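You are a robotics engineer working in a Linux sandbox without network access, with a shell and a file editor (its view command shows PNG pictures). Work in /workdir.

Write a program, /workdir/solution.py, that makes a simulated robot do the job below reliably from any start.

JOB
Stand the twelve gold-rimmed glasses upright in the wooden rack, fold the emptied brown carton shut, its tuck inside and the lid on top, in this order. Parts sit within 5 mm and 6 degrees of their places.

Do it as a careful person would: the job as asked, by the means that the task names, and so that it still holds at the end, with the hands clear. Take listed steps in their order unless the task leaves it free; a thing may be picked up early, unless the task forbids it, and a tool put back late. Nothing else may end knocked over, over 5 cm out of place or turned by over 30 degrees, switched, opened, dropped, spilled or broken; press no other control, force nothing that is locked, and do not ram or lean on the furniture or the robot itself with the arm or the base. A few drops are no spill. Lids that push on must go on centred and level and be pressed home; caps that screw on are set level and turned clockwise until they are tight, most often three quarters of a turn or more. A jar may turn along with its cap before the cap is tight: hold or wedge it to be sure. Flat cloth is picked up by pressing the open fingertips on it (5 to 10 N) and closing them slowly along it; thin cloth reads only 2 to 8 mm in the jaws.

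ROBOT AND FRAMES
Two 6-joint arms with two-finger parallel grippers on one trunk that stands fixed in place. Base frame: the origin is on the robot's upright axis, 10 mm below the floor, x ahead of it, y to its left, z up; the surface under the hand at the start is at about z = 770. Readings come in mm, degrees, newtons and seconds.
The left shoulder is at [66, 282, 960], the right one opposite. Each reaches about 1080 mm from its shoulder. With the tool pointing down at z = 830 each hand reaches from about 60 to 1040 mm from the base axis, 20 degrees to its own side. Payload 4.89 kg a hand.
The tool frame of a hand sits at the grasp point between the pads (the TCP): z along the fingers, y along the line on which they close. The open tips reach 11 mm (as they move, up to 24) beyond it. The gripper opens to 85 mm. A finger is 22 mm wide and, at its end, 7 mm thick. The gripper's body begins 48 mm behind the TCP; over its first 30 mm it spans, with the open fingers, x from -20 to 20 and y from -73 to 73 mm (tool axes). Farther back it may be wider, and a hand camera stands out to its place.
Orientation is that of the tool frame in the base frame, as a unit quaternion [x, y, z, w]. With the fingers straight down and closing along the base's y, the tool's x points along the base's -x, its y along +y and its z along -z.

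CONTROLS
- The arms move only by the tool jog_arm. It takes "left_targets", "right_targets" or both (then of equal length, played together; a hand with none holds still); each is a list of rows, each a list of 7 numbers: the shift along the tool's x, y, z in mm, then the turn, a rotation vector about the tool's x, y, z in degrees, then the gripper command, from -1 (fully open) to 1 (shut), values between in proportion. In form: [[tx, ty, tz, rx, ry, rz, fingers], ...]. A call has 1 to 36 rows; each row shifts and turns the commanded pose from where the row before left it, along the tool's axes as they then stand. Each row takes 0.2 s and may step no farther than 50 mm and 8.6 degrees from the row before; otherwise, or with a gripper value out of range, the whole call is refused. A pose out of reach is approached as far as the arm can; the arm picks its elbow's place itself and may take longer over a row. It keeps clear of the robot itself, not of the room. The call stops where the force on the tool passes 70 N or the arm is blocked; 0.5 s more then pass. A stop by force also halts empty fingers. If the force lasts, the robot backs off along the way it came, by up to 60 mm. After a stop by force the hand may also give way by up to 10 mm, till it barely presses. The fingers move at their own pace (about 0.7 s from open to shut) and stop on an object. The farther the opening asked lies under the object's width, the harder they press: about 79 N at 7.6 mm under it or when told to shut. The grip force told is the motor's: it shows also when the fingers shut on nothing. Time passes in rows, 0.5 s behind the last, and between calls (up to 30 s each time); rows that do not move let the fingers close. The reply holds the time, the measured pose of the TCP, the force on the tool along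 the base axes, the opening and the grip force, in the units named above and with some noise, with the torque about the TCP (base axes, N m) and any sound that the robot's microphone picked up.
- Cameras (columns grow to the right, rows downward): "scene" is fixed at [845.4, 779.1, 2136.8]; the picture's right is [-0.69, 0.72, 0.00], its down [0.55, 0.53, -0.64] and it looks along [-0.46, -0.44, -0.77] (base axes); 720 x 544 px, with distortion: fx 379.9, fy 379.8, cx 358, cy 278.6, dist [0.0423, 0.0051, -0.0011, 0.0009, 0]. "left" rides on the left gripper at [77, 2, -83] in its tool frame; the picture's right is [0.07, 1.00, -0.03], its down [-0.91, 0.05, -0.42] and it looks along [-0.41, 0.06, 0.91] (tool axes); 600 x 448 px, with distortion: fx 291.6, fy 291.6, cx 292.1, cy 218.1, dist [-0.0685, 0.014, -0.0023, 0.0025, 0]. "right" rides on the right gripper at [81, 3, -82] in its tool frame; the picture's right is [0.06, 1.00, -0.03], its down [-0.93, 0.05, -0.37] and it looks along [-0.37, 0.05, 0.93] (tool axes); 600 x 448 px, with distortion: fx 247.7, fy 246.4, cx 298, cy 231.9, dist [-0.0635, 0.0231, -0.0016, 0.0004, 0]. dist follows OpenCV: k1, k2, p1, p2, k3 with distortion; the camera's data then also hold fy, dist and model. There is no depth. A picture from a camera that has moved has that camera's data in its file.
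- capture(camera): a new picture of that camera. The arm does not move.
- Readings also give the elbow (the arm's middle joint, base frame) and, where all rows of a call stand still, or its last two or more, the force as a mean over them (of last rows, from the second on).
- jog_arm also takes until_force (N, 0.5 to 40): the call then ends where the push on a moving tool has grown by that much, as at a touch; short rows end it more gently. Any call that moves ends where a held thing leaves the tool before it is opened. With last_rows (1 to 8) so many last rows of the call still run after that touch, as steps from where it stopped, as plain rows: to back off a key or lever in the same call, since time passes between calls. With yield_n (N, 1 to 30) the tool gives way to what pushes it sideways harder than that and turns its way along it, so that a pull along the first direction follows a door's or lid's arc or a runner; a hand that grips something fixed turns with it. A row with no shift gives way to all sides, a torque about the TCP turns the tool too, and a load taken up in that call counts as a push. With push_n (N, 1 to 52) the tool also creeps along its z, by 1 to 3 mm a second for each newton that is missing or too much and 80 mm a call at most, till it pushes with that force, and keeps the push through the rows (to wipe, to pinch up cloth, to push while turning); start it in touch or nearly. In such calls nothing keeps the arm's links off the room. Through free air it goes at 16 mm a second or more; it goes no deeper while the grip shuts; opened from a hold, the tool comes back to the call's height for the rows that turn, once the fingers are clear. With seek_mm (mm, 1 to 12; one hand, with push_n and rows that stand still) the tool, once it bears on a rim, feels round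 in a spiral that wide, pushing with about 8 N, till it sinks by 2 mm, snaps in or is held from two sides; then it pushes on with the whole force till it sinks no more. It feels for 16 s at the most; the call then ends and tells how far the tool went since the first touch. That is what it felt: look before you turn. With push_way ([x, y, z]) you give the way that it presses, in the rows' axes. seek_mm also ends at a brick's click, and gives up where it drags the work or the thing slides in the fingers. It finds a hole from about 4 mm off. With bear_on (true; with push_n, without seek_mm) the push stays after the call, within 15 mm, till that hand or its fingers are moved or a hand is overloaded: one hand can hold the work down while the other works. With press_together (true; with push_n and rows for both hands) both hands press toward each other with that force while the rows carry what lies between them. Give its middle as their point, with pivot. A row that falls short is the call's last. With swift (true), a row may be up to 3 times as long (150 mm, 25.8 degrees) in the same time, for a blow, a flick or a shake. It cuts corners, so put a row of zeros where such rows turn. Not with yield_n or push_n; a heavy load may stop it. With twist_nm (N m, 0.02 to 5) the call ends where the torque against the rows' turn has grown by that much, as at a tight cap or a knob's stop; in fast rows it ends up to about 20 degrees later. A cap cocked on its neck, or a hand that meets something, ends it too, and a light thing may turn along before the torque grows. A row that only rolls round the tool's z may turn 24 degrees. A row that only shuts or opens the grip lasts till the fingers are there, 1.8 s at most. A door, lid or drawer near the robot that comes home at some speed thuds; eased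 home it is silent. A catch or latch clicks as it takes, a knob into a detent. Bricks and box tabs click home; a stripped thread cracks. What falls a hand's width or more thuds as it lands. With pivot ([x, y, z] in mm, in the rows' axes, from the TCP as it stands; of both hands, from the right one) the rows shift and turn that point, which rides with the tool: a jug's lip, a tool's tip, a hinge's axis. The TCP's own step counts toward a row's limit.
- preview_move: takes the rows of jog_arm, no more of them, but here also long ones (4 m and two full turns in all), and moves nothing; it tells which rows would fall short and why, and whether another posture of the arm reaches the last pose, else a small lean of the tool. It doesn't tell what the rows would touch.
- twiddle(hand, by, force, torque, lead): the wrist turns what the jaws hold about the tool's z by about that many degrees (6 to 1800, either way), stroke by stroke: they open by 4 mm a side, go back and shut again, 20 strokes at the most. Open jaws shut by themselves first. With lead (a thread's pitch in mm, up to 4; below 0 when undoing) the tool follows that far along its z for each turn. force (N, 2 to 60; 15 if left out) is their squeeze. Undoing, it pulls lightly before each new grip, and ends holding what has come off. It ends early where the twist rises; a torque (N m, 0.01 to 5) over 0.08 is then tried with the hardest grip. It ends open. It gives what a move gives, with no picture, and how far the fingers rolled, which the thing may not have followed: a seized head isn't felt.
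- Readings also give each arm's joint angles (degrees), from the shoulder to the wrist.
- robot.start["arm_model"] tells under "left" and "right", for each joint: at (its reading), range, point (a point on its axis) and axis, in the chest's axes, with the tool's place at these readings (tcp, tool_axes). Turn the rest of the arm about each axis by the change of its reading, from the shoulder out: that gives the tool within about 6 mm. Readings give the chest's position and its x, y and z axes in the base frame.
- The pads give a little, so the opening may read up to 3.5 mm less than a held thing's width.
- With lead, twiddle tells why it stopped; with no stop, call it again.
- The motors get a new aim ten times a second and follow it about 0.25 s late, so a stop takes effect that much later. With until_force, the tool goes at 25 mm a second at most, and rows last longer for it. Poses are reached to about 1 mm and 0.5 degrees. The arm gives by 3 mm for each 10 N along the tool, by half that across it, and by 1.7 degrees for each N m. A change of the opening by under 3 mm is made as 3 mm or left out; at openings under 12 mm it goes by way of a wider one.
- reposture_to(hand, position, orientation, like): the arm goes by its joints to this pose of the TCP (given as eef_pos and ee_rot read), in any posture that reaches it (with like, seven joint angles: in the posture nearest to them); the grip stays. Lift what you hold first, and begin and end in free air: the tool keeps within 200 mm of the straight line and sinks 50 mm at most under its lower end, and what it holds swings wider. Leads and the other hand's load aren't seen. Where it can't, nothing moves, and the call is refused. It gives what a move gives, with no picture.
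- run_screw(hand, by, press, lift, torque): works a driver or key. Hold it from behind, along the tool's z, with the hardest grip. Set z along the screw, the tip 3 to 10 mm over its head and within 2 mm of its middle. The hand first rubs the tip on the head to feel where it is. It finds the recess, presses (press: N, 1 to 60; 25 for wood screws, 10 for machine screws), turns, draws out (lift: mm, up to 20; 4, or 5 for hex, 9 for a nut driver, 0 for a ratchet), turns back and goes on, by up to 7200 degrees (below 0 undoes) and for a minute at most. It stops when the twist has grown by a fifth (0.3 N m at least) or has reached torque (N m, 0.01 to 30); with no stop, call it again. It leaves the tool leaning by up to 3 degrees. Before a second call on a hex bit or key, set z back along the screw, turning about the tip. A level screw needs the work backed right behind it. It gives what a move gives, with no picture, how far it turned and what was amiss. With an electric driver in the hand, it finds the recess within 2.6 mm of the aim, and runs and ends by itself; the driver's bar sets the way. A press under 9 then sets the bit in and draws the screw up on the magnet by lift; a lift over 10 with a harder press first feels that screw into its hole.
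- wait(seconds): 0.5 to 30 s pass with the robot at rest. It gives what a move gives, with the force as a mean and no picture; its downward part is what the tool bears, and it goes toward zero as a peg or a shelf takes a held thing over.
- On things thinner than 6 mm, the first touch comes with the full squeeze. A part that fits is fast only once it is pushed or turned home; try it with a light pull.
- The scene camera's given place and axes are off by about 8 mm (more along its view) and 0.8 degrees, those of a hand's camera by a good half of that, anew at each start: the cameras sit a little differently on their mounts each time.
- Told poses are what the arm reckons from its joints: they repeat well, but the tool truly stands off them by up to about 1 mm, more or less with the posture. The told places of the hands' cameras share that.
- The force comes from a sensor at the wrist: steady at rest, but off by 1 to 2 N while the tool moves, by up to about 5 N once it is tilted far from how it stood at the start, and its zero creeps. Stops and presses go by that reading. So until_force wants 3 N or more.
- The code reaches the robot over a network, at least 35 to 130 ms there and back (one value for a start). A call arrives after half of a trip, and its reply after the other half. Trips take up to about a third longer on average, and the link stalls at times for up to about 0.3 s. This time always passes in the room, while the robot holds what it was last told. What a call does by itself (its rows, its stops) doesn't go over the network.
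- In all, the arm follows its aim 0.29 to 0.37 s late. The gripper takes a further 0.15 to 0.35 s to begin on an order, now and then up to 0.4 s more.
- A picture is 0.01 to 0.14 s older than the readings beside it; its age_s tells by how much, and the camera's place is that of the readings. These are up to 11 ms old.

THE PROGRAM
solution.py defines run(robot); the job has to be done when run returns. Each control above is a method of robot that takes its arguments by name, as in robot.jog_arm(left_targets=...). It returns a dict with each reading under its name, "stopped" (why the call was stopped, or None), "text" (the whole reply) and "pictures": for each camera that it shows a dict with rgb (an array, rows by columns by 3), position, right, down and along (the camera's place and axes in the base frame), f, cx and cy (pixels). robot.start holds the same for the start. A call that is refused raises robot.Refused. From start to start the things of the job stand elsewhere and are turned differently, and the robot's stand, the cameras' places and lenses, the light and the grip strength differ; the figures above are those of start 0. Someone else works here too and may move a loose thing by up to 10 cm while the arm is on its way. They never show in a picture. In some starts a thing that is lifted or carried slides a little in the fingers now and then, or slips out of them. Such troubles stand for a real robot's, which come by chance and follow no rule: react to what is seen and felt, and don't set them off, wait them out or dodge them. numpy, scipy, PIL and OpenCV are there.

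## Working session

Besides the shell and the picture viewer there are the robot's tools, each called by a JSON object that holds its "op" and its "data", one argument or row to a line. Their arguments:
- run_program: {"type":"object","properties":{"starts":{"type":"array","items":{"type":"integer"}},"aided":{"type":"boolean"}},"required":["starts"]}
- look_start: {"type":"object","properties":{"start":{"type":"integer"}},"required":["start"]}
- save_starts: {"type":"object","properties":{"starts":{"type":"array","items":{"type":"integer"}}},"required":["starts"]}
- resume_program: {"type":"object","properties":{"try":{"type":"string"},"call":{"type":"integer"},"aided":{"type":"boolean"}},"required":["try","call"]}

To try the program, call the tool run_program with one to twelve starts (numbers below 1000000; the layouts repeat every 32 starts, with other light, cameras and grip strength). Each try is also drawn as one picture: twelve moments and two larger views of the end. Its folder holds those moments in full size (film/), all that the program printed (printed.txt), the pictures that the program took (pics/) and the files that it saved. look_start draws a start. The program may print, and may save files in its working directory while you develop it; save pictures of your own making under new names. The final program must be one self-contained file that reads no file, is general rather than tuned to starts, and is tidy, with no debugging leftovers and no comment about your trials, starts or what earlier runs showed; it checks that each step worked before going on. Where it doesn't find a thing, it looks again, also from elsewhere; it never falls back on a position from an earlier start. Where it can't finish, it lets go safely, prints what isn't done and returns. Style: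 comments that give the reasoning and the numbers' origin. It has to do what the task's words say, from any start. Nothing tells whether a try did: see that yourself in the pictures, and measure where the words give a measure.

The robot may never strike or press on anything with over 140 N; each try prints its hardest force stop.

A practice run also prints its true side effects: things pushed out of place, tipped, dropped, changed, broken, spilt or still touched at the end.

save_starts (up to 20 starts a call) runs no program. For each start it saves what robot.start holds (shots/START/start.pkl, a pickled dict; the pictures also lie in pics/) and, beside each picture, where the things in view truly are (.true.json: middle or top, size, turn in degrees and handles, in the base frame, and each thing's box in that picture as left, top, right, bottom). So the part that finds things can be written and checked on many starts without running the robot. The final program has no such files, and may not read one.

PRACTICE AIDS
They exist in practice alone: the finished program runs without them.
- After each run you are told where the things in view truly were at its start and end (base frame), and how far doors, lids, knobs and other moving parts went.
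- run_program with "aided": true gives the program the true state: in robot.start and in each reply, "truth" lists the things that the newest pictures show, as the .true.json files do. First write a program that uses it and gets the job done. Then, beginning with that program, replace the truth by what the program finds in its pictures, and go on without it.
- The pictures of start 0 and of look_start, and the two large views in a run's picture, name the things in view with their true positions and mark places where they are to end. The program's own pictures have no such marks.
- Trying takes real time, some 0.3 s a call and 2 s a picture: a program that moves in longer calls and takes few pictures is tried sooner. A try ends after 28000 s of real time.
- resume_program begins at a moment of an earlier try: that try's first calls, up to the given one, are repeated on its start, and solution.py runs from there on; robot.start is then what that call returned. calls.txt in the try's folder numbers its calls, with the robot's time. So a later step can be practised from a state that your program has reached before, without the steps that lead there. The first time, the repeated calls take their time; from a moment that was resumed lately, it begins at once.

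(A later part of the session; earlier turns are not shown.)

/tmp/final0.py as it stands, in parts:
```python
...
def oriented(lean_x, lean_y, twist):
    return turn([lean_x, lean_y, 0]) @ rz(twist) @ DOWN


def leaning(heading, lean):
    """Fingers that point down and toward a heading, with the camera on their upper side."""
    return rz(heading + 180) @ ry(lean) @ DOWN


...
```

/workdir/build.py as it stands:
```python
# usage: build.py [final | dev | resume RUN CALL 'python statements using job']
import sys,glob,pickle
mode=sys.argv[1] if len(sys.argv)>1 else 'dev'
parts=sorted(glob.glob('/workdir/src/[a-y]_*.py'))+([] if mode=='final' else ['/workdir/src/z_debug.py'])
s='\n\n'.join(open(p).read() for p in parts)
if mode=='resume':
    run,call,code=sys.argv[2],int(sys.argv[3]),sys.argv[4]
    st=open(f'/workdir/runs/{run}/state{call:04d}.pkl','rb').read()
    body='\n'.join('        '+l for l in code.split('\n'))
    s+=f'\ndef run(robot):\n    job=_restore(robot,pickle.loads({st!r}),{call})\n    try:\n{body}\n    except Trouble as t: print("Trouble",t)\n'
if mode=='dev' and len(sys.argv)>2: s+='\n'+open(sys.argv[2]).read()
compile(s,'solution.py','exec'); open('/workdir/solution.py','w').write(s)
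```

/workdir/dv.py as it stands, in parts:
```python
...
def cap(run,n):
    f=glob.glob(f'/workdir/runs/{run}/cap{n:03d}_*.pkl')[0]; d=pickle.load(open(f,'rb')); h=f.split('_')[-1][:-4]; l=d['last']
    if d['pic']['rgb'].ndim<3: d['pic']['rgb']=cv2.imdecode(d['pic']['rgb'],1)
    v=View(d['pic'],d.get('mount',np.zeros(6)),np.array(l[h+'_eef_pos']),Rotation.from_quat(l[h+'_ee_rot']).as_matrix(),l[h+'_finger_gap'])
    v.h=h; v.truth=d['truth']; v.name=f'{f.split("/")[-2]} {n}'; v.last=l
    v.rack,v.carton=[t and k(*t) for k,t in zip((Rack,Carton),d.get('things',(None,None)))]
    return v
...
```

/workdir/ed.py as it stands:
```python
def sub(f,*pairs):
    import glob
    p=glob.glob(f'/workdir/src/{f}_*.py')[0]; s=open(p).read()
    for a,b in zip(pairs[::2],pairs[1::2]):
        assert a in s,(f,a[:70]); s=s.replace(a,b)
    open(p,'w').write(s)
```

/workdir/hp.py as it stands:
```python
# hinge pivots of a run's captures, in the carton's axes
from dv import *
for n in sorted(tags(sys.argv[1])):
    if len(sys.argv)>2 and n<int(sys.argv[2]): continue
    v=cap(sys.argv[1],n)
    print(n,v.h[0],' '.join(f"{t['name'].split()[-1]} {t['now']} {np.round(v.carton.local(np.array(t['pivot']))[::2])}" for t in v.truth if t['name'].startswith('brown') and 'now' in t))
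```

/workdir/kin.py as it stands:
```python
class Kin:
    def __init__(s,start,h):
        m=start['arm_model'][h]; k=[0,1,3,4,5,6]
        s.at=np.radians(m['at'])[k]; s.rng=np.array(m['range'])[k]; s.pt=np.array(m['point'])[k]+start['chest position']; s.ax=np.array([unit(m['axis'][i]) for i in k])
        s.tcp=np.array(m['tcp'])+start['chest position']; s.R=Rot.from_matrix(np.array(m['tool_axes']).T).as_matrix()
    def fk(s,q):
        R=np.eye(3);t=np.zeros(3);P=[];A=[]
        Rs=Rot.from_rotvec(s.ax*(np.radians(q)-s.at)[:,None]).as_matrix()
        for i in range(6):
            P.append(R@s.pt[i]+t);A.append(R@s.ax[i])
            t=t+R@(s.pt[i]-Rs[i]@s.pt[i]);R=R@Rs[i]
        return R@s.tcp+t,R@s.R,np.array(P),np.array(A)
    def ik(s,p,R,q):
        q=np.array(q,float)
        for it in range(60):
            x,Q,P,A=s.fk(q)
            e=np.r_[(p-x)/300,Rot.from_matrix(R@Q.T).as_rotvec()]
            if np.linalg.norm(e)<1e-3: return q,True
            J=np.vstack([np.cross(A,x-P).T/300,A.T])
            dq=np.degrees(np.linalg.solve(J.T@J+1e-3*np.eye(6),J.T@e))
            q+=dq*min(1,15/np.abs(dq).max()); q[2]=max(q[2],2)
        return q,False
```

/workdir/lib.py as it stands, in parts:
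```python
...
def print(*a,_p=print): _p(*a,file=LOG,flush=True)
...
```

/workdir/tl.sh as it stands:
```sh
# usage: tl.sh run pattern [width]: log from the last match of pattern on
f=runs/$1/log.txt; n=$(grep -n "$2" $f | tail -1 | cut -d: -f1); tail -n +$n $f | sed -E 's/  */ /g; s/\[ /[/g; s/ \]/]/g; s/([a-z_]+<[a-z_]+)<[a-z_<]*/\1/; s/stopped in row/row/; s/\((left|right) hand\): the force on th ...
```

{"op": "resume_program", "data": {
  "try": "061_start59",
  "call": 255,
  "aided": true
}}

```text
start 59: the program ran to its end; ended at 605 s after 29 calls; force stops 0; side effects: dozen carton tuck is still touched; picture: runs/065_start59/film.png
truly, at the start (base frame, mm): wooden glass rack middle [696.0, -190.0, 762.0], turned -86.0 degrees; gold-rimmed shot glass middle [863.0, 127.0, 786.0], turned -115.0 degrees; gold-rimmed shot glass middle [842.0, 82.0, 786.0], turned -115.0 degrees; gold-rimmed shot glass middle [820.0, 36.0, 786.0], turned -115.0 degrees; gold-rimmed shot glass middle [799.0, -9.0, 786.0], turned -115.0 degrees; gold-rimmed shot glass middle [817.0, 150.0, 786.0], turned -115.0 degrees; gold-rimmed shot glass middle [795.0, 104.0, 786.0], turned -115.0 degrees; gold-rimmed shot glass middle [774.0, 58.0, 786.0], turned -115.0 degrees; gold-rimmed shot glass middle [752.0, 13.0, 786.0], turned -115.0 degrees; gold-rimmed shot glass middle [770.0, 172.0, 786.0], turned -115.0 degrees; gold-rimmed shot glass middle [748.0, 126.0, 786.0], turned -115.0 degrees; gold-rimmed shot glass middle [727.0, 81.0, 786.0], turned -115.0 degrees; gold-rimmed shot glass middle [705.0, 35.0, 786.0], turned -115.0 degrees; brown carton middle [784.0, 81.0, 785.0], turned -115.0 degrees; kitchen scale tare button middle [601.0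, 347.0, 772.0], slid to -0.0 (shut 0.0, open 2.0); brown carton slotted tuck middle [613.0, 162.0, 765.0], turned to 40.0 degrees (shut 0.0, open 80.0)
truly, at the end (base frame, mm): wooden glass rack middle [696.0, -190.0, 762.0], turned -86.0 degrees; gold-rimmed shot glass middle [750.0, -95.0, 793.0], turned -114.0 degrees; gold-rimmed shot glass middle [640.0, -285.0, 792.0], turned 52.0 degrees; gold-rimmed shot glass middle [636.0, -223.0, 792.0], turned -115.0 degrees; gold-rimmed shot glass middle [701.0, -282.0, 792.0], turned 59.0 degrees; gold-rimmed shot glass middle [697.0, -220.0, 792.0], turned 55.0 degrees; gold-rimmed shot glass middle [632.0, -163.0, 792.0], turned -115.0 degrees; gold-rimmed shot glass middle [762.0, -278.0, 793.0], turned 58.0 degrees; gold-rimmed shot glass middle [694.0, -159.0, 793.0], turned -114.0 degrees; gold-rimmed shot glass middle [629.0, -102.0, 792.0], turned -115.0 degrees; gold-rimmed shot glass middle [757.0, -217.0, 792.0], turned 53.0 degrees; gold-rimmed shot glass middle [690.0, -98.0, 793.0], turned -115.0 degrees; gold-rimmed shot glass middle [755.0, -156.0, 792.0], turned 55.0 degrees; brown carton middle [643.0, 130.0, 786.0], turned -113.0 degrees; brown carton slotted tuck middle [485.0, 197.0, 828.0], turned to -2.4 degrees (shut 0.0, open 80.0); brown carton top flap middle [499.0, 191.0, 804.0], turned to 83.0 degrees (shut 0.0, open 100.0)
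truly, parts that move: kitchen scale tare button slides from 0 (shut) to 2 (open) mm: -0 at the start, -0 to -0 on the way, -0 at the end; brown carton slotted tuck turns from 0 (shut) to 80 (open) degrees: 40 at the start, -2.7 to 40.1 on the way, -2.4 at the end; brown carton front wall turns from 0 (shut) to 90 (open) degrees: 90 at the start, 90 to 90 on the way, 90 at the end; brown carton top flap turns from 0 (shut) to 100 (open) degrees: 88.4 at the start, 83 to 91.2 on the way, 83 at the end
Trouble a pose was out of reach
```

```bash
cd /workdir && sh tl.sh 065_start59 "== raise_front" 200
```

```text
== raise_front () after call 270
c271 r t596 look<pin [625.3 71.9 955.8] e [0.4 -0.4 -0.1] F [0.1 -1.2 0.2] gap 0.0 
c272 CAP 10 right look<pin C[643,131,786]-113/0 stuck=1.2 tflap=89.0
c273 CAP 11 left look<pin C[643,131,786]-113/0 stuck=1.2 tflap=89.0
c274 CAP 12 right look<pin C[643,131,786]-113/0 stuck=1.2 tflap=89.0
 fit carton[643.4 131.2 753.3] -22.8 0.980 q1.00 seen0.82
c275 r t598 bear_down<pin [647.9 62.7 846.8] e [0.1 0.3 0.3] F [-0.4 -0.7 0.5] gap 0.0 
c276 CAP 13 right bear_down<pin C[643,131,786]-113/0 stuck=1.0 tflap=88.8
c277 CAP 14 left bear_down<pin C[643,131,786]-113/0 stuck=1.0 tflap=88.8
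c278 r t600 bear_down<pin [648.4 62.5 838.6] e [0.6 0.1 -7.9] F [0.9 -0.8 9.] gap 0.0 
c279 CAP 15 right bear_down<pin C[642,131,785]-113/0 stuck=0.6 tflap=88.7
c280 CAP 16 left bear_down<pin C[642,131,785]-113/0 stuck=0.6 tflap=88.7
c281 l t603 raise_front<fold [528.1 262.7 847.2] e [0.5 0.9 -0.5] F [-0.9 3.6 0.8] gap 1.6 
c282 CAP 17 right raise_front<fold C[643,132,785]-113/0 stuck=-2.7 tflap=83.5
c283 CAP 18 left raise_front<fold C[643,132,785]-113/0 stuck=-2.7 tflap=83.4
c284 r t605 arrive<raise_front [578. 92.4 892.2] e [173.6 -77.9 53.9] F [-0.6 -1.5 -0.2] gap 0.0 REACH
!! TROUBLE raise_front Trouble('a pose was out of reach')
```

```bash
cd /workdir && tail -n 2 runs/065_start59/calls.txt | cut -c1-400; python3 hp.py 065_start59 16; python3 - <<'E'
from dv import *
v=cap('065_start59',17); print(v.last['right_joint angles'], v.last['left_joint angles'])
E
cat off.py | head -30; cat t18.py | head -40
```

```text
283 603.0 s capture
284 604.6 s jog_arm
16 l tuck 0.6 [-201.    6.] flap 88.7 [-149.    3.]
17 r tuck -2.7 [-180.   68.] flap 83.5 [-139.   35.]
18 l tuck -2.7 [-180.   68.] flap 83.4 [-139.   35.]
[25.8, 39.8, 0.0, 97.4, 165.7, 79.6, 161.3] [7.0, 30.4, 0.0, 94.7, 90.9, 98.4, -102.8]
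import builtins,os
src=open('/workdir/lib.py').read().replace("LOG=open('log.txt','w')","import sys;LOG=sys.stdout")
exec(src); exec(open('/workdir/kin.py').read())
def shot(s):
    st=pickle.load(open(f'/workdir/shots/{s}/start.pkl','rb'));th={}
    for c in ['scene','left','right']:
        for t in json.load(open(f'/workdir/shots/{s}/pics/000_{c}.true.json'))['things']: th[t['name'],tuple(t['centre'])]=t
    return st,list(th.values())
def links(K,q):
    x,R,P,A=K.fk(q); E=P[2]+A[2]*((P[1]-P[2])@A[2])
    return dict(upper=(P[1],E),elbow=(E,P[2]),fore=(P[2],P[3]),w1=(P[3],P[4]),w2=(P[4],P[5]),w3=(P[5],x-R[:,2]*60),cam=(x+R@[77,0,-83],x+R@[77,0,-100]))
def segd(a,b):
    t=np.linspace(0,1,25)[:,None]; A=a[0]+t*(a[1]-a[0]); B=b[0]+t*(b[1]-b[0]); return np.linalg.norm(A[:,None]-B,axis=2).min()
def solve(K,st,h,p,R):
    q=np.array(st[h+'_joint angles'])[[0,1,3,4,5,6]]; p0=np.array(st[h+'_eef_pos']); a=split(Rot.from_quat(st[h+'_ee_rot']).as_matrix()); e=split(R)
    for t in np.linspace(0,1,8)[1:]: q,ok=K.ik(p0+t*(np.array(p)-p0),join(a+t*(e-a)),q)
    return q,ok
import json,numpy as np
for f in ('a_head','b_models'): exec(open(f'/workdir/src/{f}.py').read())
np.set_printoptions(precision=0,suppress=True)
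def true_things(s):
    T={}
    for c in ['scene','left','right']:
        for t in json.load(open(f'/workdir/shots/{s}/pics/000_{c}.true.json'))['things']: T[t['name']]=t
    c=T['brown carton']; r=T['wooden glass rack']; sc=r['size'][0]/255; z0=r['foot_top_z'][0]
    return Rack([*r['centre'][:2],z0],r['yaw']%180-90,sc),Carton([*c['centre'][:2],z0],c['yaw']%180-90,sc)
SL,SR=[60,420],[60,-420]
for s in range(32):
    K,C=true_things(s); u,v=rz(C.yaw).T[:2]; K0=K.place.copy(); C0=C.place.copy()
    def ok(d):
        P=sorted(SEATS,key=lambda k:apart(K.at(pocket(k))-d*u,SL))
        return apart(K.at(pocket(P[5]))-d*u,SL)<885 and max(apart(K.at(pocket(k))-d*u,SR) for k in P[6:]+[(1,1),(1,2)])<885
    dk=next(d for d in range(0,300,10) if ok(d)); K.place-=dk*u
    dc=next(d for d in range(0,300,10) if max(apart(C.at(cell(k))-d*u,SL) for k in SEATS)<885)
    clear=-C.local(K.corners())[:,1].max()*C.size-103.6*C.size
    dv=20-clear
    def ok2(d):
        p=C0-d*u+dv*v
        return p[0]<K0[0]-40 and apart(p+31*u-42*v,SR)<850 and apart(p+190*u+74*v,SL)<850
    df=next(d for d in range(0,400,10) if ok2(d))
    print(s,C0[:2],round(C.yaw),K0[:2],round(K.yaw),'sc %.2f'%C.size,'pull rack',dk,'carton',dc,'clear %.0f'%clear,'fold',df,(C0-df*u+dv*v)[:2])
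```

```bash
cd /workdir && python3 - <<'E'
from ed import sub
sub('g','((100, 79), (58, 42))','((100, 79), (48, 30))','leaning(38, lean)','oriented(30, -lean, -15)','leaning(70, 30)','oriented(35, 0, 0)','leaning(38, 42)','oriented(30, -30, -15)')
E
python3 build.py resume 061_start59 255 '
watch()
job.fold(); watch.on=False
job.weigh_down()'
```

```text
(no output)
```

{"op": "resume_program", "data": {
  "try": "061_start59",
  "call": 255,
  "aided": true
}}

```text
start 59: the program ran to its end; ended at 787 s after 130 calls; force stops 0; side effects: none; picture: runs/066_start59/film.png
truly, at the start (base frame, mm): wooden glass rack middle [696.0, -190.0, 762.0], turned -86.0 degrees; gold-rimmed shot glass middle [863.0, 127.0, 786.0], turned -115.0 degrees; gold-rimmed shot glass middle [842.0, 82.0, 786.0], turned -115.0 degrees; gold-rimmed shot glass middle [820.0, 36.0, 786.0], turned -115.0 degrees; gold-rimmed shot glass middle [799.0, -9.0, 786.0], turned -115.0 degrees; gold-rimmed shot glass middle [817.0, 150.0, 786.0], turned -115.0 degrees; gold-rimmed shot glass middle [795.0, 104.0, 786.0], turned -115.0 degrees; gold-rimmed shot glass middle [774.0, 58.0, 786.0], turned -115.0 degrees; gold-rimmed shot glass middle [752.0, 13.0, 786.0], turned -115.0 degrees; gold-rimmed shot glass middle [770.0, 172.0, 786.0], turned -115.0 degrees; gold-rimmed shot glass middle [748.0, 126.0, 786.0], turned -115.0 degrees; gold-rimmed shot glass middle [727.0, 81.0, 786.0], turned -115.0 degrees; gold-rimmed shot glass middle [705.0, 35.0, 786.0], turned -115.0 degrees; brown carton middle [784.0, 81.0, 785.0], turned -115.0 degrees; kitchen scale tare button middle [601.0, 347.0, 772.0], slid to -0.0 (shut 0.0, open 2.0); brown carton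 slotted tuck middle [613.0, 162.0, 765.0], turned to 40.0 degrees (shut 0.0, open 80.0)
truly, at the end (base frame, mm): wooden glass rack middle [630.0, 93.0, 831.0], turned -22.0 degrees; gold-rimmed shot glass middle [568.0, 182.0, 861.0], turned -50.0 degrees; gold-rimmed shot glass middle [691.0, 1.0, 861.0], turned 116.0 degrees; gold-rimmed shot glass middle [634.0, 24.0, 861.0], turned -51.0 degrees; gold-rimmed shot glass middle [715.0, 57.0, 861.0], turned 123.0 degrees; gold-rimmed shot glass middle [658.0, 81.0, 861.0], turned 56.0 degrees; gold-rimmed shot glass middle [578.0, 47.0, 861.0], turned -50.0 degrees; gold-rimmed shot glass middle [737.0, 114.0, 862.0], turned 122.0 degrees; gold-rimmed shot glass middle [600.0, 105.0, 861.0], turned -117.0 degrees; gold-rimmed shot glass middle [522.0, 70.0, 861.0], turned -51.0 degrees; gold-rimmed shot glass middle [681.0, 136.0, 861.0], turned 118.0 degrees; gold-rimmed shot glass middle [545.0, 127.0, 861.0], turned -51.0 degrees; gold-rimmed shot glass middle [625.0, 160.0, 861.0], turned 120.0 degrees; brown carton middle [651.0, 129.0, 785.0], turned -109.0 degrees; brown carton slotted tuck middle [483.0, 189.0, 793.0], turned to 7.2 degrees (shut 0.0, open 80.0); brown carton top flap middle [496.0, 184.0, 770.0], turned to 53.6 degrees (shut 0.0, open 100.0)
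truly, parts that move: kitchen scale tare button slides from 0 (shut) to 2 (open) mm: -0 at the start, -0 to -0 on the way, -0 at the end; brown carton slotted tuck turns from 0 (shut) to 80 (open) degrees: 40 at the start, -1.1 to 40.1 on the way, 7.2 at the end; brown carton front wall turns from 0 (shut) to 90 (open) degrees: 90 at the start, 90 to 90 on the way, 90 at the end; brown carton top flap turns from 0 (shut) to 100 (open) degrees: 88.4 at the start, -0 to 91.2 on the way, 53.6 at the end; brown carton lid turns from 0 (shut) to 100 (open) degrees: -0 at the start, -0 to -0 on the way, -0 at the end; brown carton back wall turns from 0 (shut) to 90 (open) degrees: -0 at the start, -0 to -0 on the way, -0 at the end
[np.True_, np.True_, np.True_, np.True_, np.True_, np.True_, np.True_, np.True_, np.True_, np.True_, np.True_, np.True_]
```

```bash
cd /workdir && sh tl.sh 066_start59 "== raise_front" 200 | grep -v "CAP.*left [a-k,m-z]"
```

```text
== raise_front () after call 270
c271 r t596 look<pin [608.4 75.9 952.9] e [-0.5 -0.4 -0.1] F [0. -0.5 0.6] gap 0.0 
c272 CAP 10 right look<pin C[644,131,786]-113/0 stuck=0.8 tflap=89.0
c273 CAP 11 left look<pin C[644,131,786]-113/0 stuck=0.8 tflap=89.0
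c274 CAP 12 right look<pin C[644,131,786]-113/0 stuck=0.8 tflap=89.0
 fit carton[644. 131.2 753.3] -22.7 0.980 q0.99 seen0.96
c275 r t598 bear_down<pin [633.2 66.5 844.4] e [0.6 0.1 0.8] F [-0.6 -0.2 1.] gap 0.0 
c276 CAP 13 right bear_down<pin C[644,131,786]-113/0 stuck=0.6 tflap=88.8
c278 r t600 bear_down<pin [633.5 66.7 837.3] e [0.9 0.3 -6.3] F [-1.6 -0.7 10.6] gap 0.0 
c279 CAP 15 right bear_down<pin C[644,131,785]-112/0 stuck=0.2 tflap=88.7
c281 l t603 raise_front<fold [528.2 261. 848.1] e [0.4 -0.5 0.4] F [-0.2 1.4 -0.2] gap 1.6 
c282 CAP 17 right raise_front<fold C[644,131,785]-112/0 stuck=-1.1 tflap=87.3
c284 r t606 arrive<raise_front [413.3 168.4 821.3] e [1.3 -0.3 -11.] F [0.1 -3.7 -0.2] gap 0.0 
c285 CAP 19 right arrive<raise_front C[644,130,786]-112/1 stuck=-0.1 tflap=87.1
c287 r t608 raise_front<fold [457.7 149.8 807.8] e [-0.5 0.4 -0.2] F [-0.8 -2.6 -1.6] gap 0.0 
c288 CAP 21 right raise_front<fold C[645,130,786]-112/1 stuck=-0.0 tflap=86.9
c290 l t610 raise_front<fold [546.7 253.8 876.7] e [0.4 0.1 0.4] F [-1.1 1.6 0.8] gap 14.1 
c291 CAP 23 right raise_front<fold C[645,130,786]-112/1 stuck=-0.0 tflap=86.8
== fold_flap () after call 292
c293 l t612 look<pin [670.3 175.1 953.5] e [0.9 0. -0.1] F [-0.4 0.1 -0.5] gap 0.0 
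c294 CAP 25 right look<pin C[645,130,785]-112/0 stuck=-0.0 tflap=86.7
c295 CAP 26 left look<pin C[645,130,785]-112/0 stuck=-0.0 tflap=86.7
c296 CAP 27 left look<pin C[645,130,785]-112/0 stuck=-0.0 tflap=86.7
 fit carton[646.3 130. 753.3] -22.6 0.980 q0.98 seen0.75
c297 l t614 bear_down<pin [695.6 164.1 844.2] e [0.5 -0. 0.] F [0.2 -0.3 -0.3] gap 0.0 
c298 CAP 28 right bear_down<pin C[646,129,785]-112/0 stuck=0.0 tflap=86.6
c300 l t616 bear_down<pin [696.6 163.9 840.4] e [1.5 -0.2 -3.8] F [0. 0.2 10.4] gap 0.0 
c301 CAP 30 right bear_down<pin C[647,129,785]-112/0 stuck=0.0 tflap=86.4
c303 r t624 bear_down<fold_flap [577.7 98.4 852.5] e [14.4 -5.8 4.5] F [-0.4 -1.6 -0.7] gap 0.0 thud 
c304 r t626 bear_down<fold_flap [562.5 105.2 848.3] e [-0.8 1. 0.3] F [-0.1 -2.6 -0.5] gap 0.0 
c305 CAP 32 right bear_down<fold_flap C[652,126,785]-109/0 tflap=1.6 stuck=0.0
c307 r t628 bear_down<fold_flap [563.4 104.9 845.5] e [0.1 0.7 -2.5] F [0.6 -4.4 15.6] gap 0.0 thud 
c308 CAP 34 right bear_down<fold_flap C[652,127,785]-109/0 tflap=-0.0 stuck=0.0
 lowest 68.5
== fold_lid () after call 309
c310 l t630 arrive<fold_lid [695. 164.3 971.1] e [-0.1 0.2 -8.1] F [0.5 -0.3 -0.6] gap 0.0 
c311 CAP 36 right arrive<fold_lid C[651,127,785]-109/0 tflap=-0.0 stuck=0.0
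c313 l t638 bear_down<fold_lid [681.1 207.1 861.3] e [8.5 -2.6 9.8] F [0.9 -0.3 0.3] gap 0.0 thud 
c314 l t639 bear_down<fold_lid [672.9 210.1 851.7] e [0.3 0.4 0.2] F [1.3 -0.5 0.2] gap 0.0 
c315 CAP 38 right bear_down<fold_lid C[650,128,785]-109/0 tflap=-0.0 stuck=0.0
c317 l t641 bear_down<fold_lid [672.9 210.1 848.2] e [0.3 0.4 -3.3] F [-1.5 -1. 14.4] gap 0.0 thud 
c318 CAP 40 right bear_down<fold_lid C[650,128,785]-109/0 tflap=-0.0 stuck=6.9
 lowest 70.0
c320 r t643 fold_lid<fold [502.2 44.8 906.6] e [-1.1 0.6 -11.4] F [-0.3 -2. -0.5] gap 0.0 
c321 CAP 42 right fold_lid<fold C[651,128,785]-109/0 clid=-0.0 bwall=-0.0
== weigh_down () after call 322
c323 r t646 look<locate [710.7 -194.8 998.9] e [-0.7 0.5 -9.8] F [-0.1 0.2 -1.1] gap 0.0 
c324 CAP 44 right look<locate C[651,128,785]-109/0 clid=-0.0 bwall=-0.0
 fit rack[696.4 -189.2 753.3] 3.4 0.980 q0.53 seen1.00
c325 r t648 look<approach [697.9 -219.2 898.2] e [-0.3 0.2 0.1] F [0.2 0.2 -0.6] gap 1.9 
c326 CAP 45 right look<approach C[651,128,785]-109/0 clid=-0.0 bwall=-0.0
 fit rack[696.6 -189.2 753.3] 3.5 0.980 q0.51 seen0.93
 rim weigh_down at [698.4 -219.5 823.1] off [-1.3 0.5 0.] q1.00
c327 r t649 arrive<take_from_inside [697.4 -219.4 851.8] e [0.2 -0.4 -0.3] F [0.2 -0.4 -0.8] gap 1.9 
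c328 r t650 feel<take_from_inside [697.1 -218.4 850.9] e [-0.1 0.6 -0.2] F [0.2 -0.3 -0.6] gap 1.9 
c329 r t652 feel<take_from_inside [696.8 -218.5 816.6] e [-0.4 0.5 -0.5] F [-0.2 -0.3 -0.7] gap 1.9 
c330 r t658 grip<take_from_inside [697. -218.6 817.1] e [-0.2 0.4 -0.] F [-0.9 -0.9 0.3] gap 9.9 
c331 r t662 feel<weigh_down [548.8 -218.9 817.] e [-0.7 0.3 -0.3] F [-0.4 -0.8 -1.3] gap 10.4 
c332 r t664 feel<weigh_down [549.6 -219.2 810.] e [0.1 -0. 8.7] F [0.3 0.3 -0.4] gap 10.9 row 5 touch
c333 r t666 grip<release [549.1 -219.4 810.5] e [-0.5 -0.2 0.5] F [0.2 0.4 -0.2] gap 0.0 
c334 r t669 look<approach [694.4 -158.7 897.7] e [-0.4 0.3 -0.4] F [-0.3 -0.7 -1.] gap 1.9 
c335 CAP 46 right look<approach C[652,128,785]-109/0 clid=-0.0 bwall=-0.0
 fit rack[696.4 -189. 753.3] 3.4 0.980 q0.54 seen0.93
 rim weigh_down at [694.6 -158.8 823.1] off [-0.1 -1.2 0.] q1.00
c336 r t670 arrive<take_from_inside [694.3 -160. 853.2] e [-0.2 -0.1 1.1] F [-0.2 -0.4 -1.2] gap 1.9 
c337 r t671 feel<take_from_inside [694.9 -160.1 850.3] e [0.4 -0.2 -0.8] F [-0.2 -0.6 -0.3] gap 1.9 
c338 r t673 feel<take_from_inside [694.3 -160.6 816.4] e [-0.2 -0.7 -0.7] F [0.2 -0.3 0.3] gap 1.9 
c339 r t679 grip<take_from_inside [694.1 -160.7 816.1] e [-0.4 -0.8 -1.] F [-0.2 0.2 1.4] gap 10.4 
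c340 r t684 feel<weigh_down [549.3 -289.5 816.6] e [-0.2 -0.3 -0.7] F [-0.7 -0.1 -1.4] gap 8.8 
c341 r t685 feel<weigh_down [549.3 -289.1 808.6] e [-0.2 0.1 7.3] F [0.4 0. -1.1] gap 8.8 row 5 touch
c342 r t687 grip<release [549.1 -289.2 808.7] e [-0.2 -0.1 0.1] F [0.6 -0.1 -1.4] gap 0.0 
== take_rack () after call 342
c343 r t690 look<approach [696.4 -188.4 889.9] e [0. 0.6 -0.5] F [-0.1 -0.5 -1.2] gap 43.2 
c344 CAP 47 right look<approach C[652,128,785]-109/0 clid=-0.0 bwall=-0.0
 fit rack[696.3 -189.3 753.3] 3.5 0.980 q0.56 seen0.88
c345 r t691 feel<take_rack [695.9 -190. 863.1] e [-0.4 -0.7 0.1] F [0.2 0. -0.5] gap 43.2 
c346 r t694 feel<take_rack [696.1 -189.8 798.4] e [-0.2 -0.5 0.4] F [-0.2 -0.3 -0.4] gap 43.2 
c347 r t696 feel<take_rack [695.6 -190.2 782.7] e [-0.7 -0.9 6.7] F [0.1 -0.4 -0.9] gap 43.2 row 10 touch
c348 r t699 grip<take_rack [696.1 -189.7 784.8] e [0.5 0.5 0.1] F [0.3 1.3 1.2] gap 23.2 
c349 r t707 arrive<weigh_down [621.7 -159.5 876.4] e [-8.8 -251.5 0.1] F [0.2 0.4 -10.7] gap 23.2 
c350 r t715 arrive<weigh_down [630.5 92.1 875.7] e [-0. 0.1 -0.6] F [0. 0.1 -10.1] gap 23.2 
c351 r t716 feel<weigh_down [630.5 91.5 863.9] e [-0. -0.5 -0.4] F [0.4 -0.5 -10.1] gap 23.2 
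c352 r t718 feel<weigh_down [630.7 91.8 854.4] e [0.2 -0.2 10.1] F [0.8 -0.6 -6.5] gap 23.2 row 10 touch
c353 r t720 grip<release [630.4 91.8 854.4] e [-0.3 0. 0.] F [-0.1 -0.6 -0.8] gap 42.9 
c354 r t724 look<weigh_down [547.9 -218.6 886.7] e [-1.6 0.6 1.4] F [-0.5 -0.8 0.1] gap 3.5 
c355 CAP 48 right look<weigh_down C[652,128,785]-109/0 clid=-0.0 bwall=-0.0
 rim weigh_down at [549.5 -219.2 815.3] off [-0.1 0.3 0.] q0.99
c356 r t725 arrive<take_from_inside [549. -218.7 844.6] e [-0.4 0.2 0.3] F [-0.2 0. -0.7] gap 3.5 
c357 r t726 feel<take_from_inside [549.7 -219. 843.7] e [0.3 -0.1 0.4] F [-0.1 -0.3 -0.9] gap 3.5 
c358 r t728 feel<take_from_inside [550.5 -219.4 809.] e [1.1 -0.5 -0.3] F [-0.3 -0.7 -0.3] gap 3.5 
c359 r t734 grip<take_from_inside [549.9 -218.9 809.6] e [0.5 -0. 0.3] F [-0.2 -0.6 0.3] gap 9.9 
c360 r t739 look<approach [659.5 79.4 965.1] e [0.5 -1. 0.1] F [-0.2 -0.5 -1.4] gap 10.9 
c361 CAP 49 right look<approach C[652,128,785]-109/0 clid=-0.0 bwall=-0.0
 fit rack[630.4 92.2 822.8] 67.6 0.980 q0.49 seen0.90
 rim check_hold<stand_in_rack at [659. 79.4 970.8] off [0.3 -0.1 -0.6] tilt [-2.3 1.1 -0.] q1.00
c362 r t741 arrive<stand_in_rack [659.4 80.8 905.] e [0.5 0.2 1.] F [0. -0.2 -1.] gap 10.9 
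c363 r t742 feel<stand_in_rack [658.4 80.5 902.1] e [-0.5 -0.1 -0.9] F [-0.5 0.3 -1.] gap 11.2 
c364 r t744 feel<stand_in_rack [659.1 80.4 887.9] e [0.2 -0.2 10.9] F [-0.3 0.2 -0.3] gap 13.1 row 9 touch
c365 r t746 grip<release [658.8 80.6 887.6] e [-0.3 0.2 -0.3] F [0.2 -0.6 -0.8] gap 0.0 
c366 r t748 look<stand_in_rack [659. 80.1 972.4] e [-0.1 -0.3 -0.5] F [0.3 -0.7 -1.4] gap 0.0 
c367 CAP 50 right look<stand_in_rack C[652,128,785]-109/0 clid=-0.0 bwall=-0.0
 rim stands<stand_in_rack at [658.4 80.6 892.7] off [-0.7 -0.8 0.] q1.00
c368 r t751 look<weigh_down [549.3 -288.2 884.8] e [-0.2 1. -0.5] F [-1.3 -0.3 -0.7] gap 1.9 
c369 CAP 51 right look<weigh_down C[652,128,785]-109/0 clid=-0.0 bwall=-0.0
 rim weigh_down at [549.5 -289.2 815.3] off [0.2 0.2 0.] q1.00
c370 r t752 arrive<take_from_inside [550. -289.7 844.] e [0.3 -0.7 -0.3] F [-0.1 -1. -0.9] gap 1.9 
c371 r t753 feel<take_from_inside [549.6 -288.9 843.] e [-0.1 0.1 -0.3] F [0.1 -1.3 -1.3] gap 1.9 
c372 r t756 feel<take_from_inside [549.4 -288.5 809.] e [-0.3 0.5 -0.3] F [0.5 -0.2 -1.1] gap 1.9 
c373 r t761 grip<take_from_inside [550. -288.8 809.6] e [0.3 0.2 0.3] F [0. -0.2 1.6] gap 10.4 
c374 r t766 look<approach [602.9 103.9 964.1] e [0.2 0. -0.9] F [0.1 -0.7 -1.7] gap 11.2 
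c375 CAP 52 right look<approach C[652,128,785]-109/0 clid=-0.0 bwall=-0.0
 fit rack[630.1 91.5 822.8] 67.6 0.980 q0.40 seen0.90
 rim check_hold<stand_in_rack at [602.6 103.7 969.8] off [-1. -0.5 -0.8] tilt [1.4 0.6 -0.] q1.00
c376 r t768 arrive<stand_in_rack [602.6 103.2 904.8] e [0.2 -0. 0.8] F [0.5 -0.2 -1.6] gap 11.5 
c377 r t769 feel<stand_in_rack [602.1 103.4 902.7] e [-0.3 0.2 -0.3] F [-0.2 0.2 -1.3] gap 12.0 
c378 r t772 feel<stand_in_rack [602.7 103.1 888.4] e [0.3 -0.1 11.4] F [1.8 -0.2 0.] gap 15.2 row 7 touch
c379 r t773 grip<release [601.9 103.6 887.2] e [-0.8 0.5 -1.2] F [-0.2 -0.3 -1.] gap 0.0 
c380 r t774 look<stand_in_rack [601.9 103.2 973.4] e [-0.8 0.1 0.] F [-0.4 -0.7 -1.5] gap 0.0 
c381 CAP 53 right look<stand_in_rack C[652,128,785]-110/0 clid=-0.0 bwall=-0.0
 rim stands<stand_in_rack at [602.1 103.1 892.7] off [-2.3 0.7 0.] q1.00
c382 l t780 weigh_down [498.8 299.5 993.6] e [-1.2 -0.5 -6.4] F [0.5 0. -0.4] gap 0.0 
c383 r t782 look<locate [641.7 102.8 1077.5] e [0.8 0.2 -0.8] F [-0.4 -0.5 -1.6] gap 0.0 
c384 CAP 54 right look<locate C[651,129,785]-109/0 stuck=7.2
 fit rack[629.7 93.6 822.8] 67.5 0.980 q0.48 seen1.00
 rim stands<weigh_down at [690.5 2.9 892.7] off [0.2 -1.7 0.] q1.00
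 rim stands<weigh_down at [634.5 26.1 892.7] off [-0.7 -1. 0.] q0.96
 rim stands<weigh_down at [578.6 49.2 892.7] off [0.3 -1.3 0.] q0.94
 rim stands<weigh_down at [522.6 72.3 892.7] off [0.4 -0.9 0.] q0.95
 rim stands<weigh_down at [713.6 58.9 892.7] off [1.1 -1.7 0.] q1.00
 rim stands<weigh_down at [657.7 82. 892.7] off [0.1 -0.7 0.] q0.99
 rim stands<weigh_down at [601.7 105.1 892.7] off [-1.3 -0.2 0.] q0.98
 rim stands<weigh_down at [545.8 128.3 892.7] off [-0.4 -1.5 0.] q0.96
 rim stands<weigh_down at [736.8 114.8 892.7] off [1.6 -0. 0.] q0.99
 rim stands<weigh_down at [680.8 138. 892.7] off [0.4 -1.9 0.] q0.99
 rim stands<weigh_down at [624.8 161.1 892.7] off [0.3 -1.1 0.] q0.99
 rim stands<weigh_down at [568.9 184.2 892.7] off [-0.7 -2.3 0.] q0.98
c385 r t787 weigh_down [421.1 -320.6 999.8] e [1.1 -0.6 -0.2] F [-0.2 -0.1 -1.1] gap 0.0 
```

View /workdir/runs/066_start59/film.png

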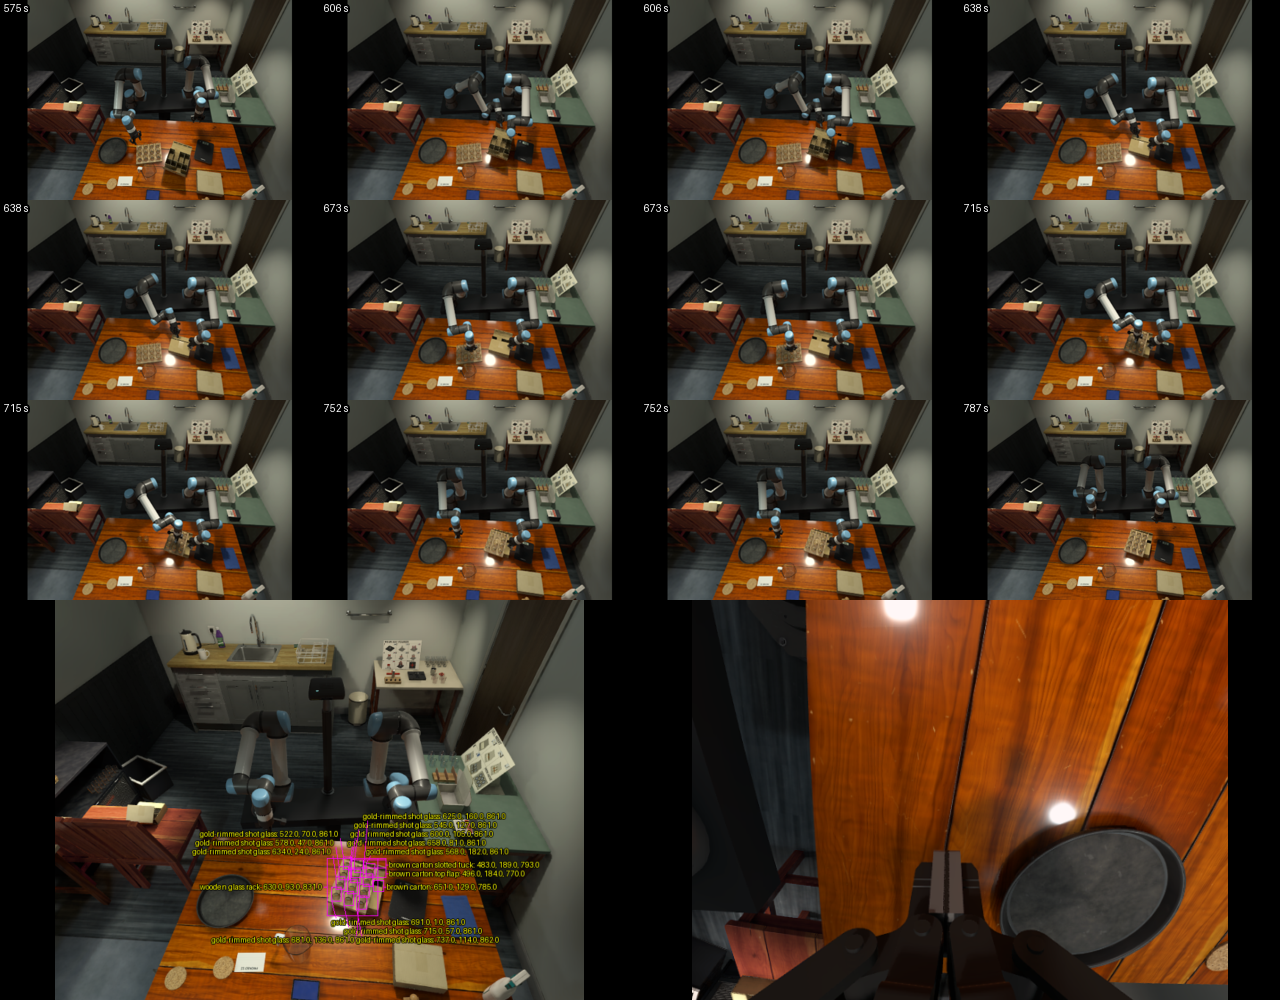

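```bash
cd /workdir && python3 hp.py 066_start59 30; python3 dv.py .75 3 066_start59 34 35 37 38 39 40 42 43 54; ls runs | sed 's/_start/:/' | tr '\n' ' '
```

```text
30 r tuck 0.0 [-179.   67.] flap 86.4 [-136.   36.]
31 l tuck 0.0 [-179.   67.] flap 86.4 [-136.   36.]
32 r flap 1.6 [-92.  65.] tuck 0.0 [-42.  80.]
33 l flap 1.6 [-92.  65.] tuck 0.0 [-42.  80.]
34 r flap -0.0 [-92.  65.] tuck 0.0 [-41.  79.]
35 l flap -0.0 [-92.  65.] tuck 0.0 [-41.  79.]
36 r flap -0.0 [-93.  65.] tuck 0.0 [-42.  78.]
37 l flap -0.0 [-93.  65.] tuck 0.0 [-41.  78.]
38 r flap -0.0 [-93.  65.] tuck 0.0 [-41.  78.]
39 l flap -0.0 [-93.  65.] tuck 0.0 [-41.  78.]
40 r flap -0.0 [-92.  65.] tuck 6.9 [-41.  77.]
41 l flap -0.0 [-92.  65.] tuck 6.9 [-41.  77.]
42 r lid -0.0 [86. 70.] wall -0.0 [86.  2.]
43 l lid -0.0 [86. 70.] wall -0.0 [86.  2.]
44 r lid -0.0 [86. 70.] wall -0.0 [86.  2.]
45 r lid -0.0 [86. 70.] wall -0.0 [86.  2.]
46 r lid -0.0 [87. 70.] wall -0.0 [87.  2.]
47 r lid -0.0 [87. 70.] wall -0.0 [87.  2.]
48 r lid -0.0 [87. 70.] wall -0.0 [87.  2.]
49 r lid -0.0 [87. 70.] wall -0.0 [87.  2.]
50 r lid -0.0 [87. 70.] wall -0.0 [87.  2.]
51 r lid -0.0 [87. 70.] wall -0.0 [87.  2.]
52 r lid -0.0 [87. 70.] wall -0.0 [87.  2.]
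53 r lid -0.0 [87. 70.] wall -0.0 [87.  2.]
54 r tuck 7.2 [-184.   33.]
003:0 004:0 005:0 006:0 007:0 008:0 009:0 010:0 011:0 012:19 012:22 012:3 012:30 013:0 014:0 015:0 016:0 017:0 018:0 019:0 020:0 021:0 022:0 023:0 024:0 025:0 026:0 027:0 028:0 029:0 030:0 031:0 032:9 033:9 034:9 035:0 036:0 037:13 037:26 037:31 038:0 039:13 040:13 041:13 042:0 043:0 044:0 045:0 046:0 047:9 048:0 049:0 050:0 051:0 052:0 053:0 054:0 055:0 056:0 057:0 058:0 059:12 059:16 059:21 059:5 059:6 059:7 060:32 060:49 060:62 061:32 061:49 061:59 061:62 062:59 063:59 064:59 065:59 066:59 
```

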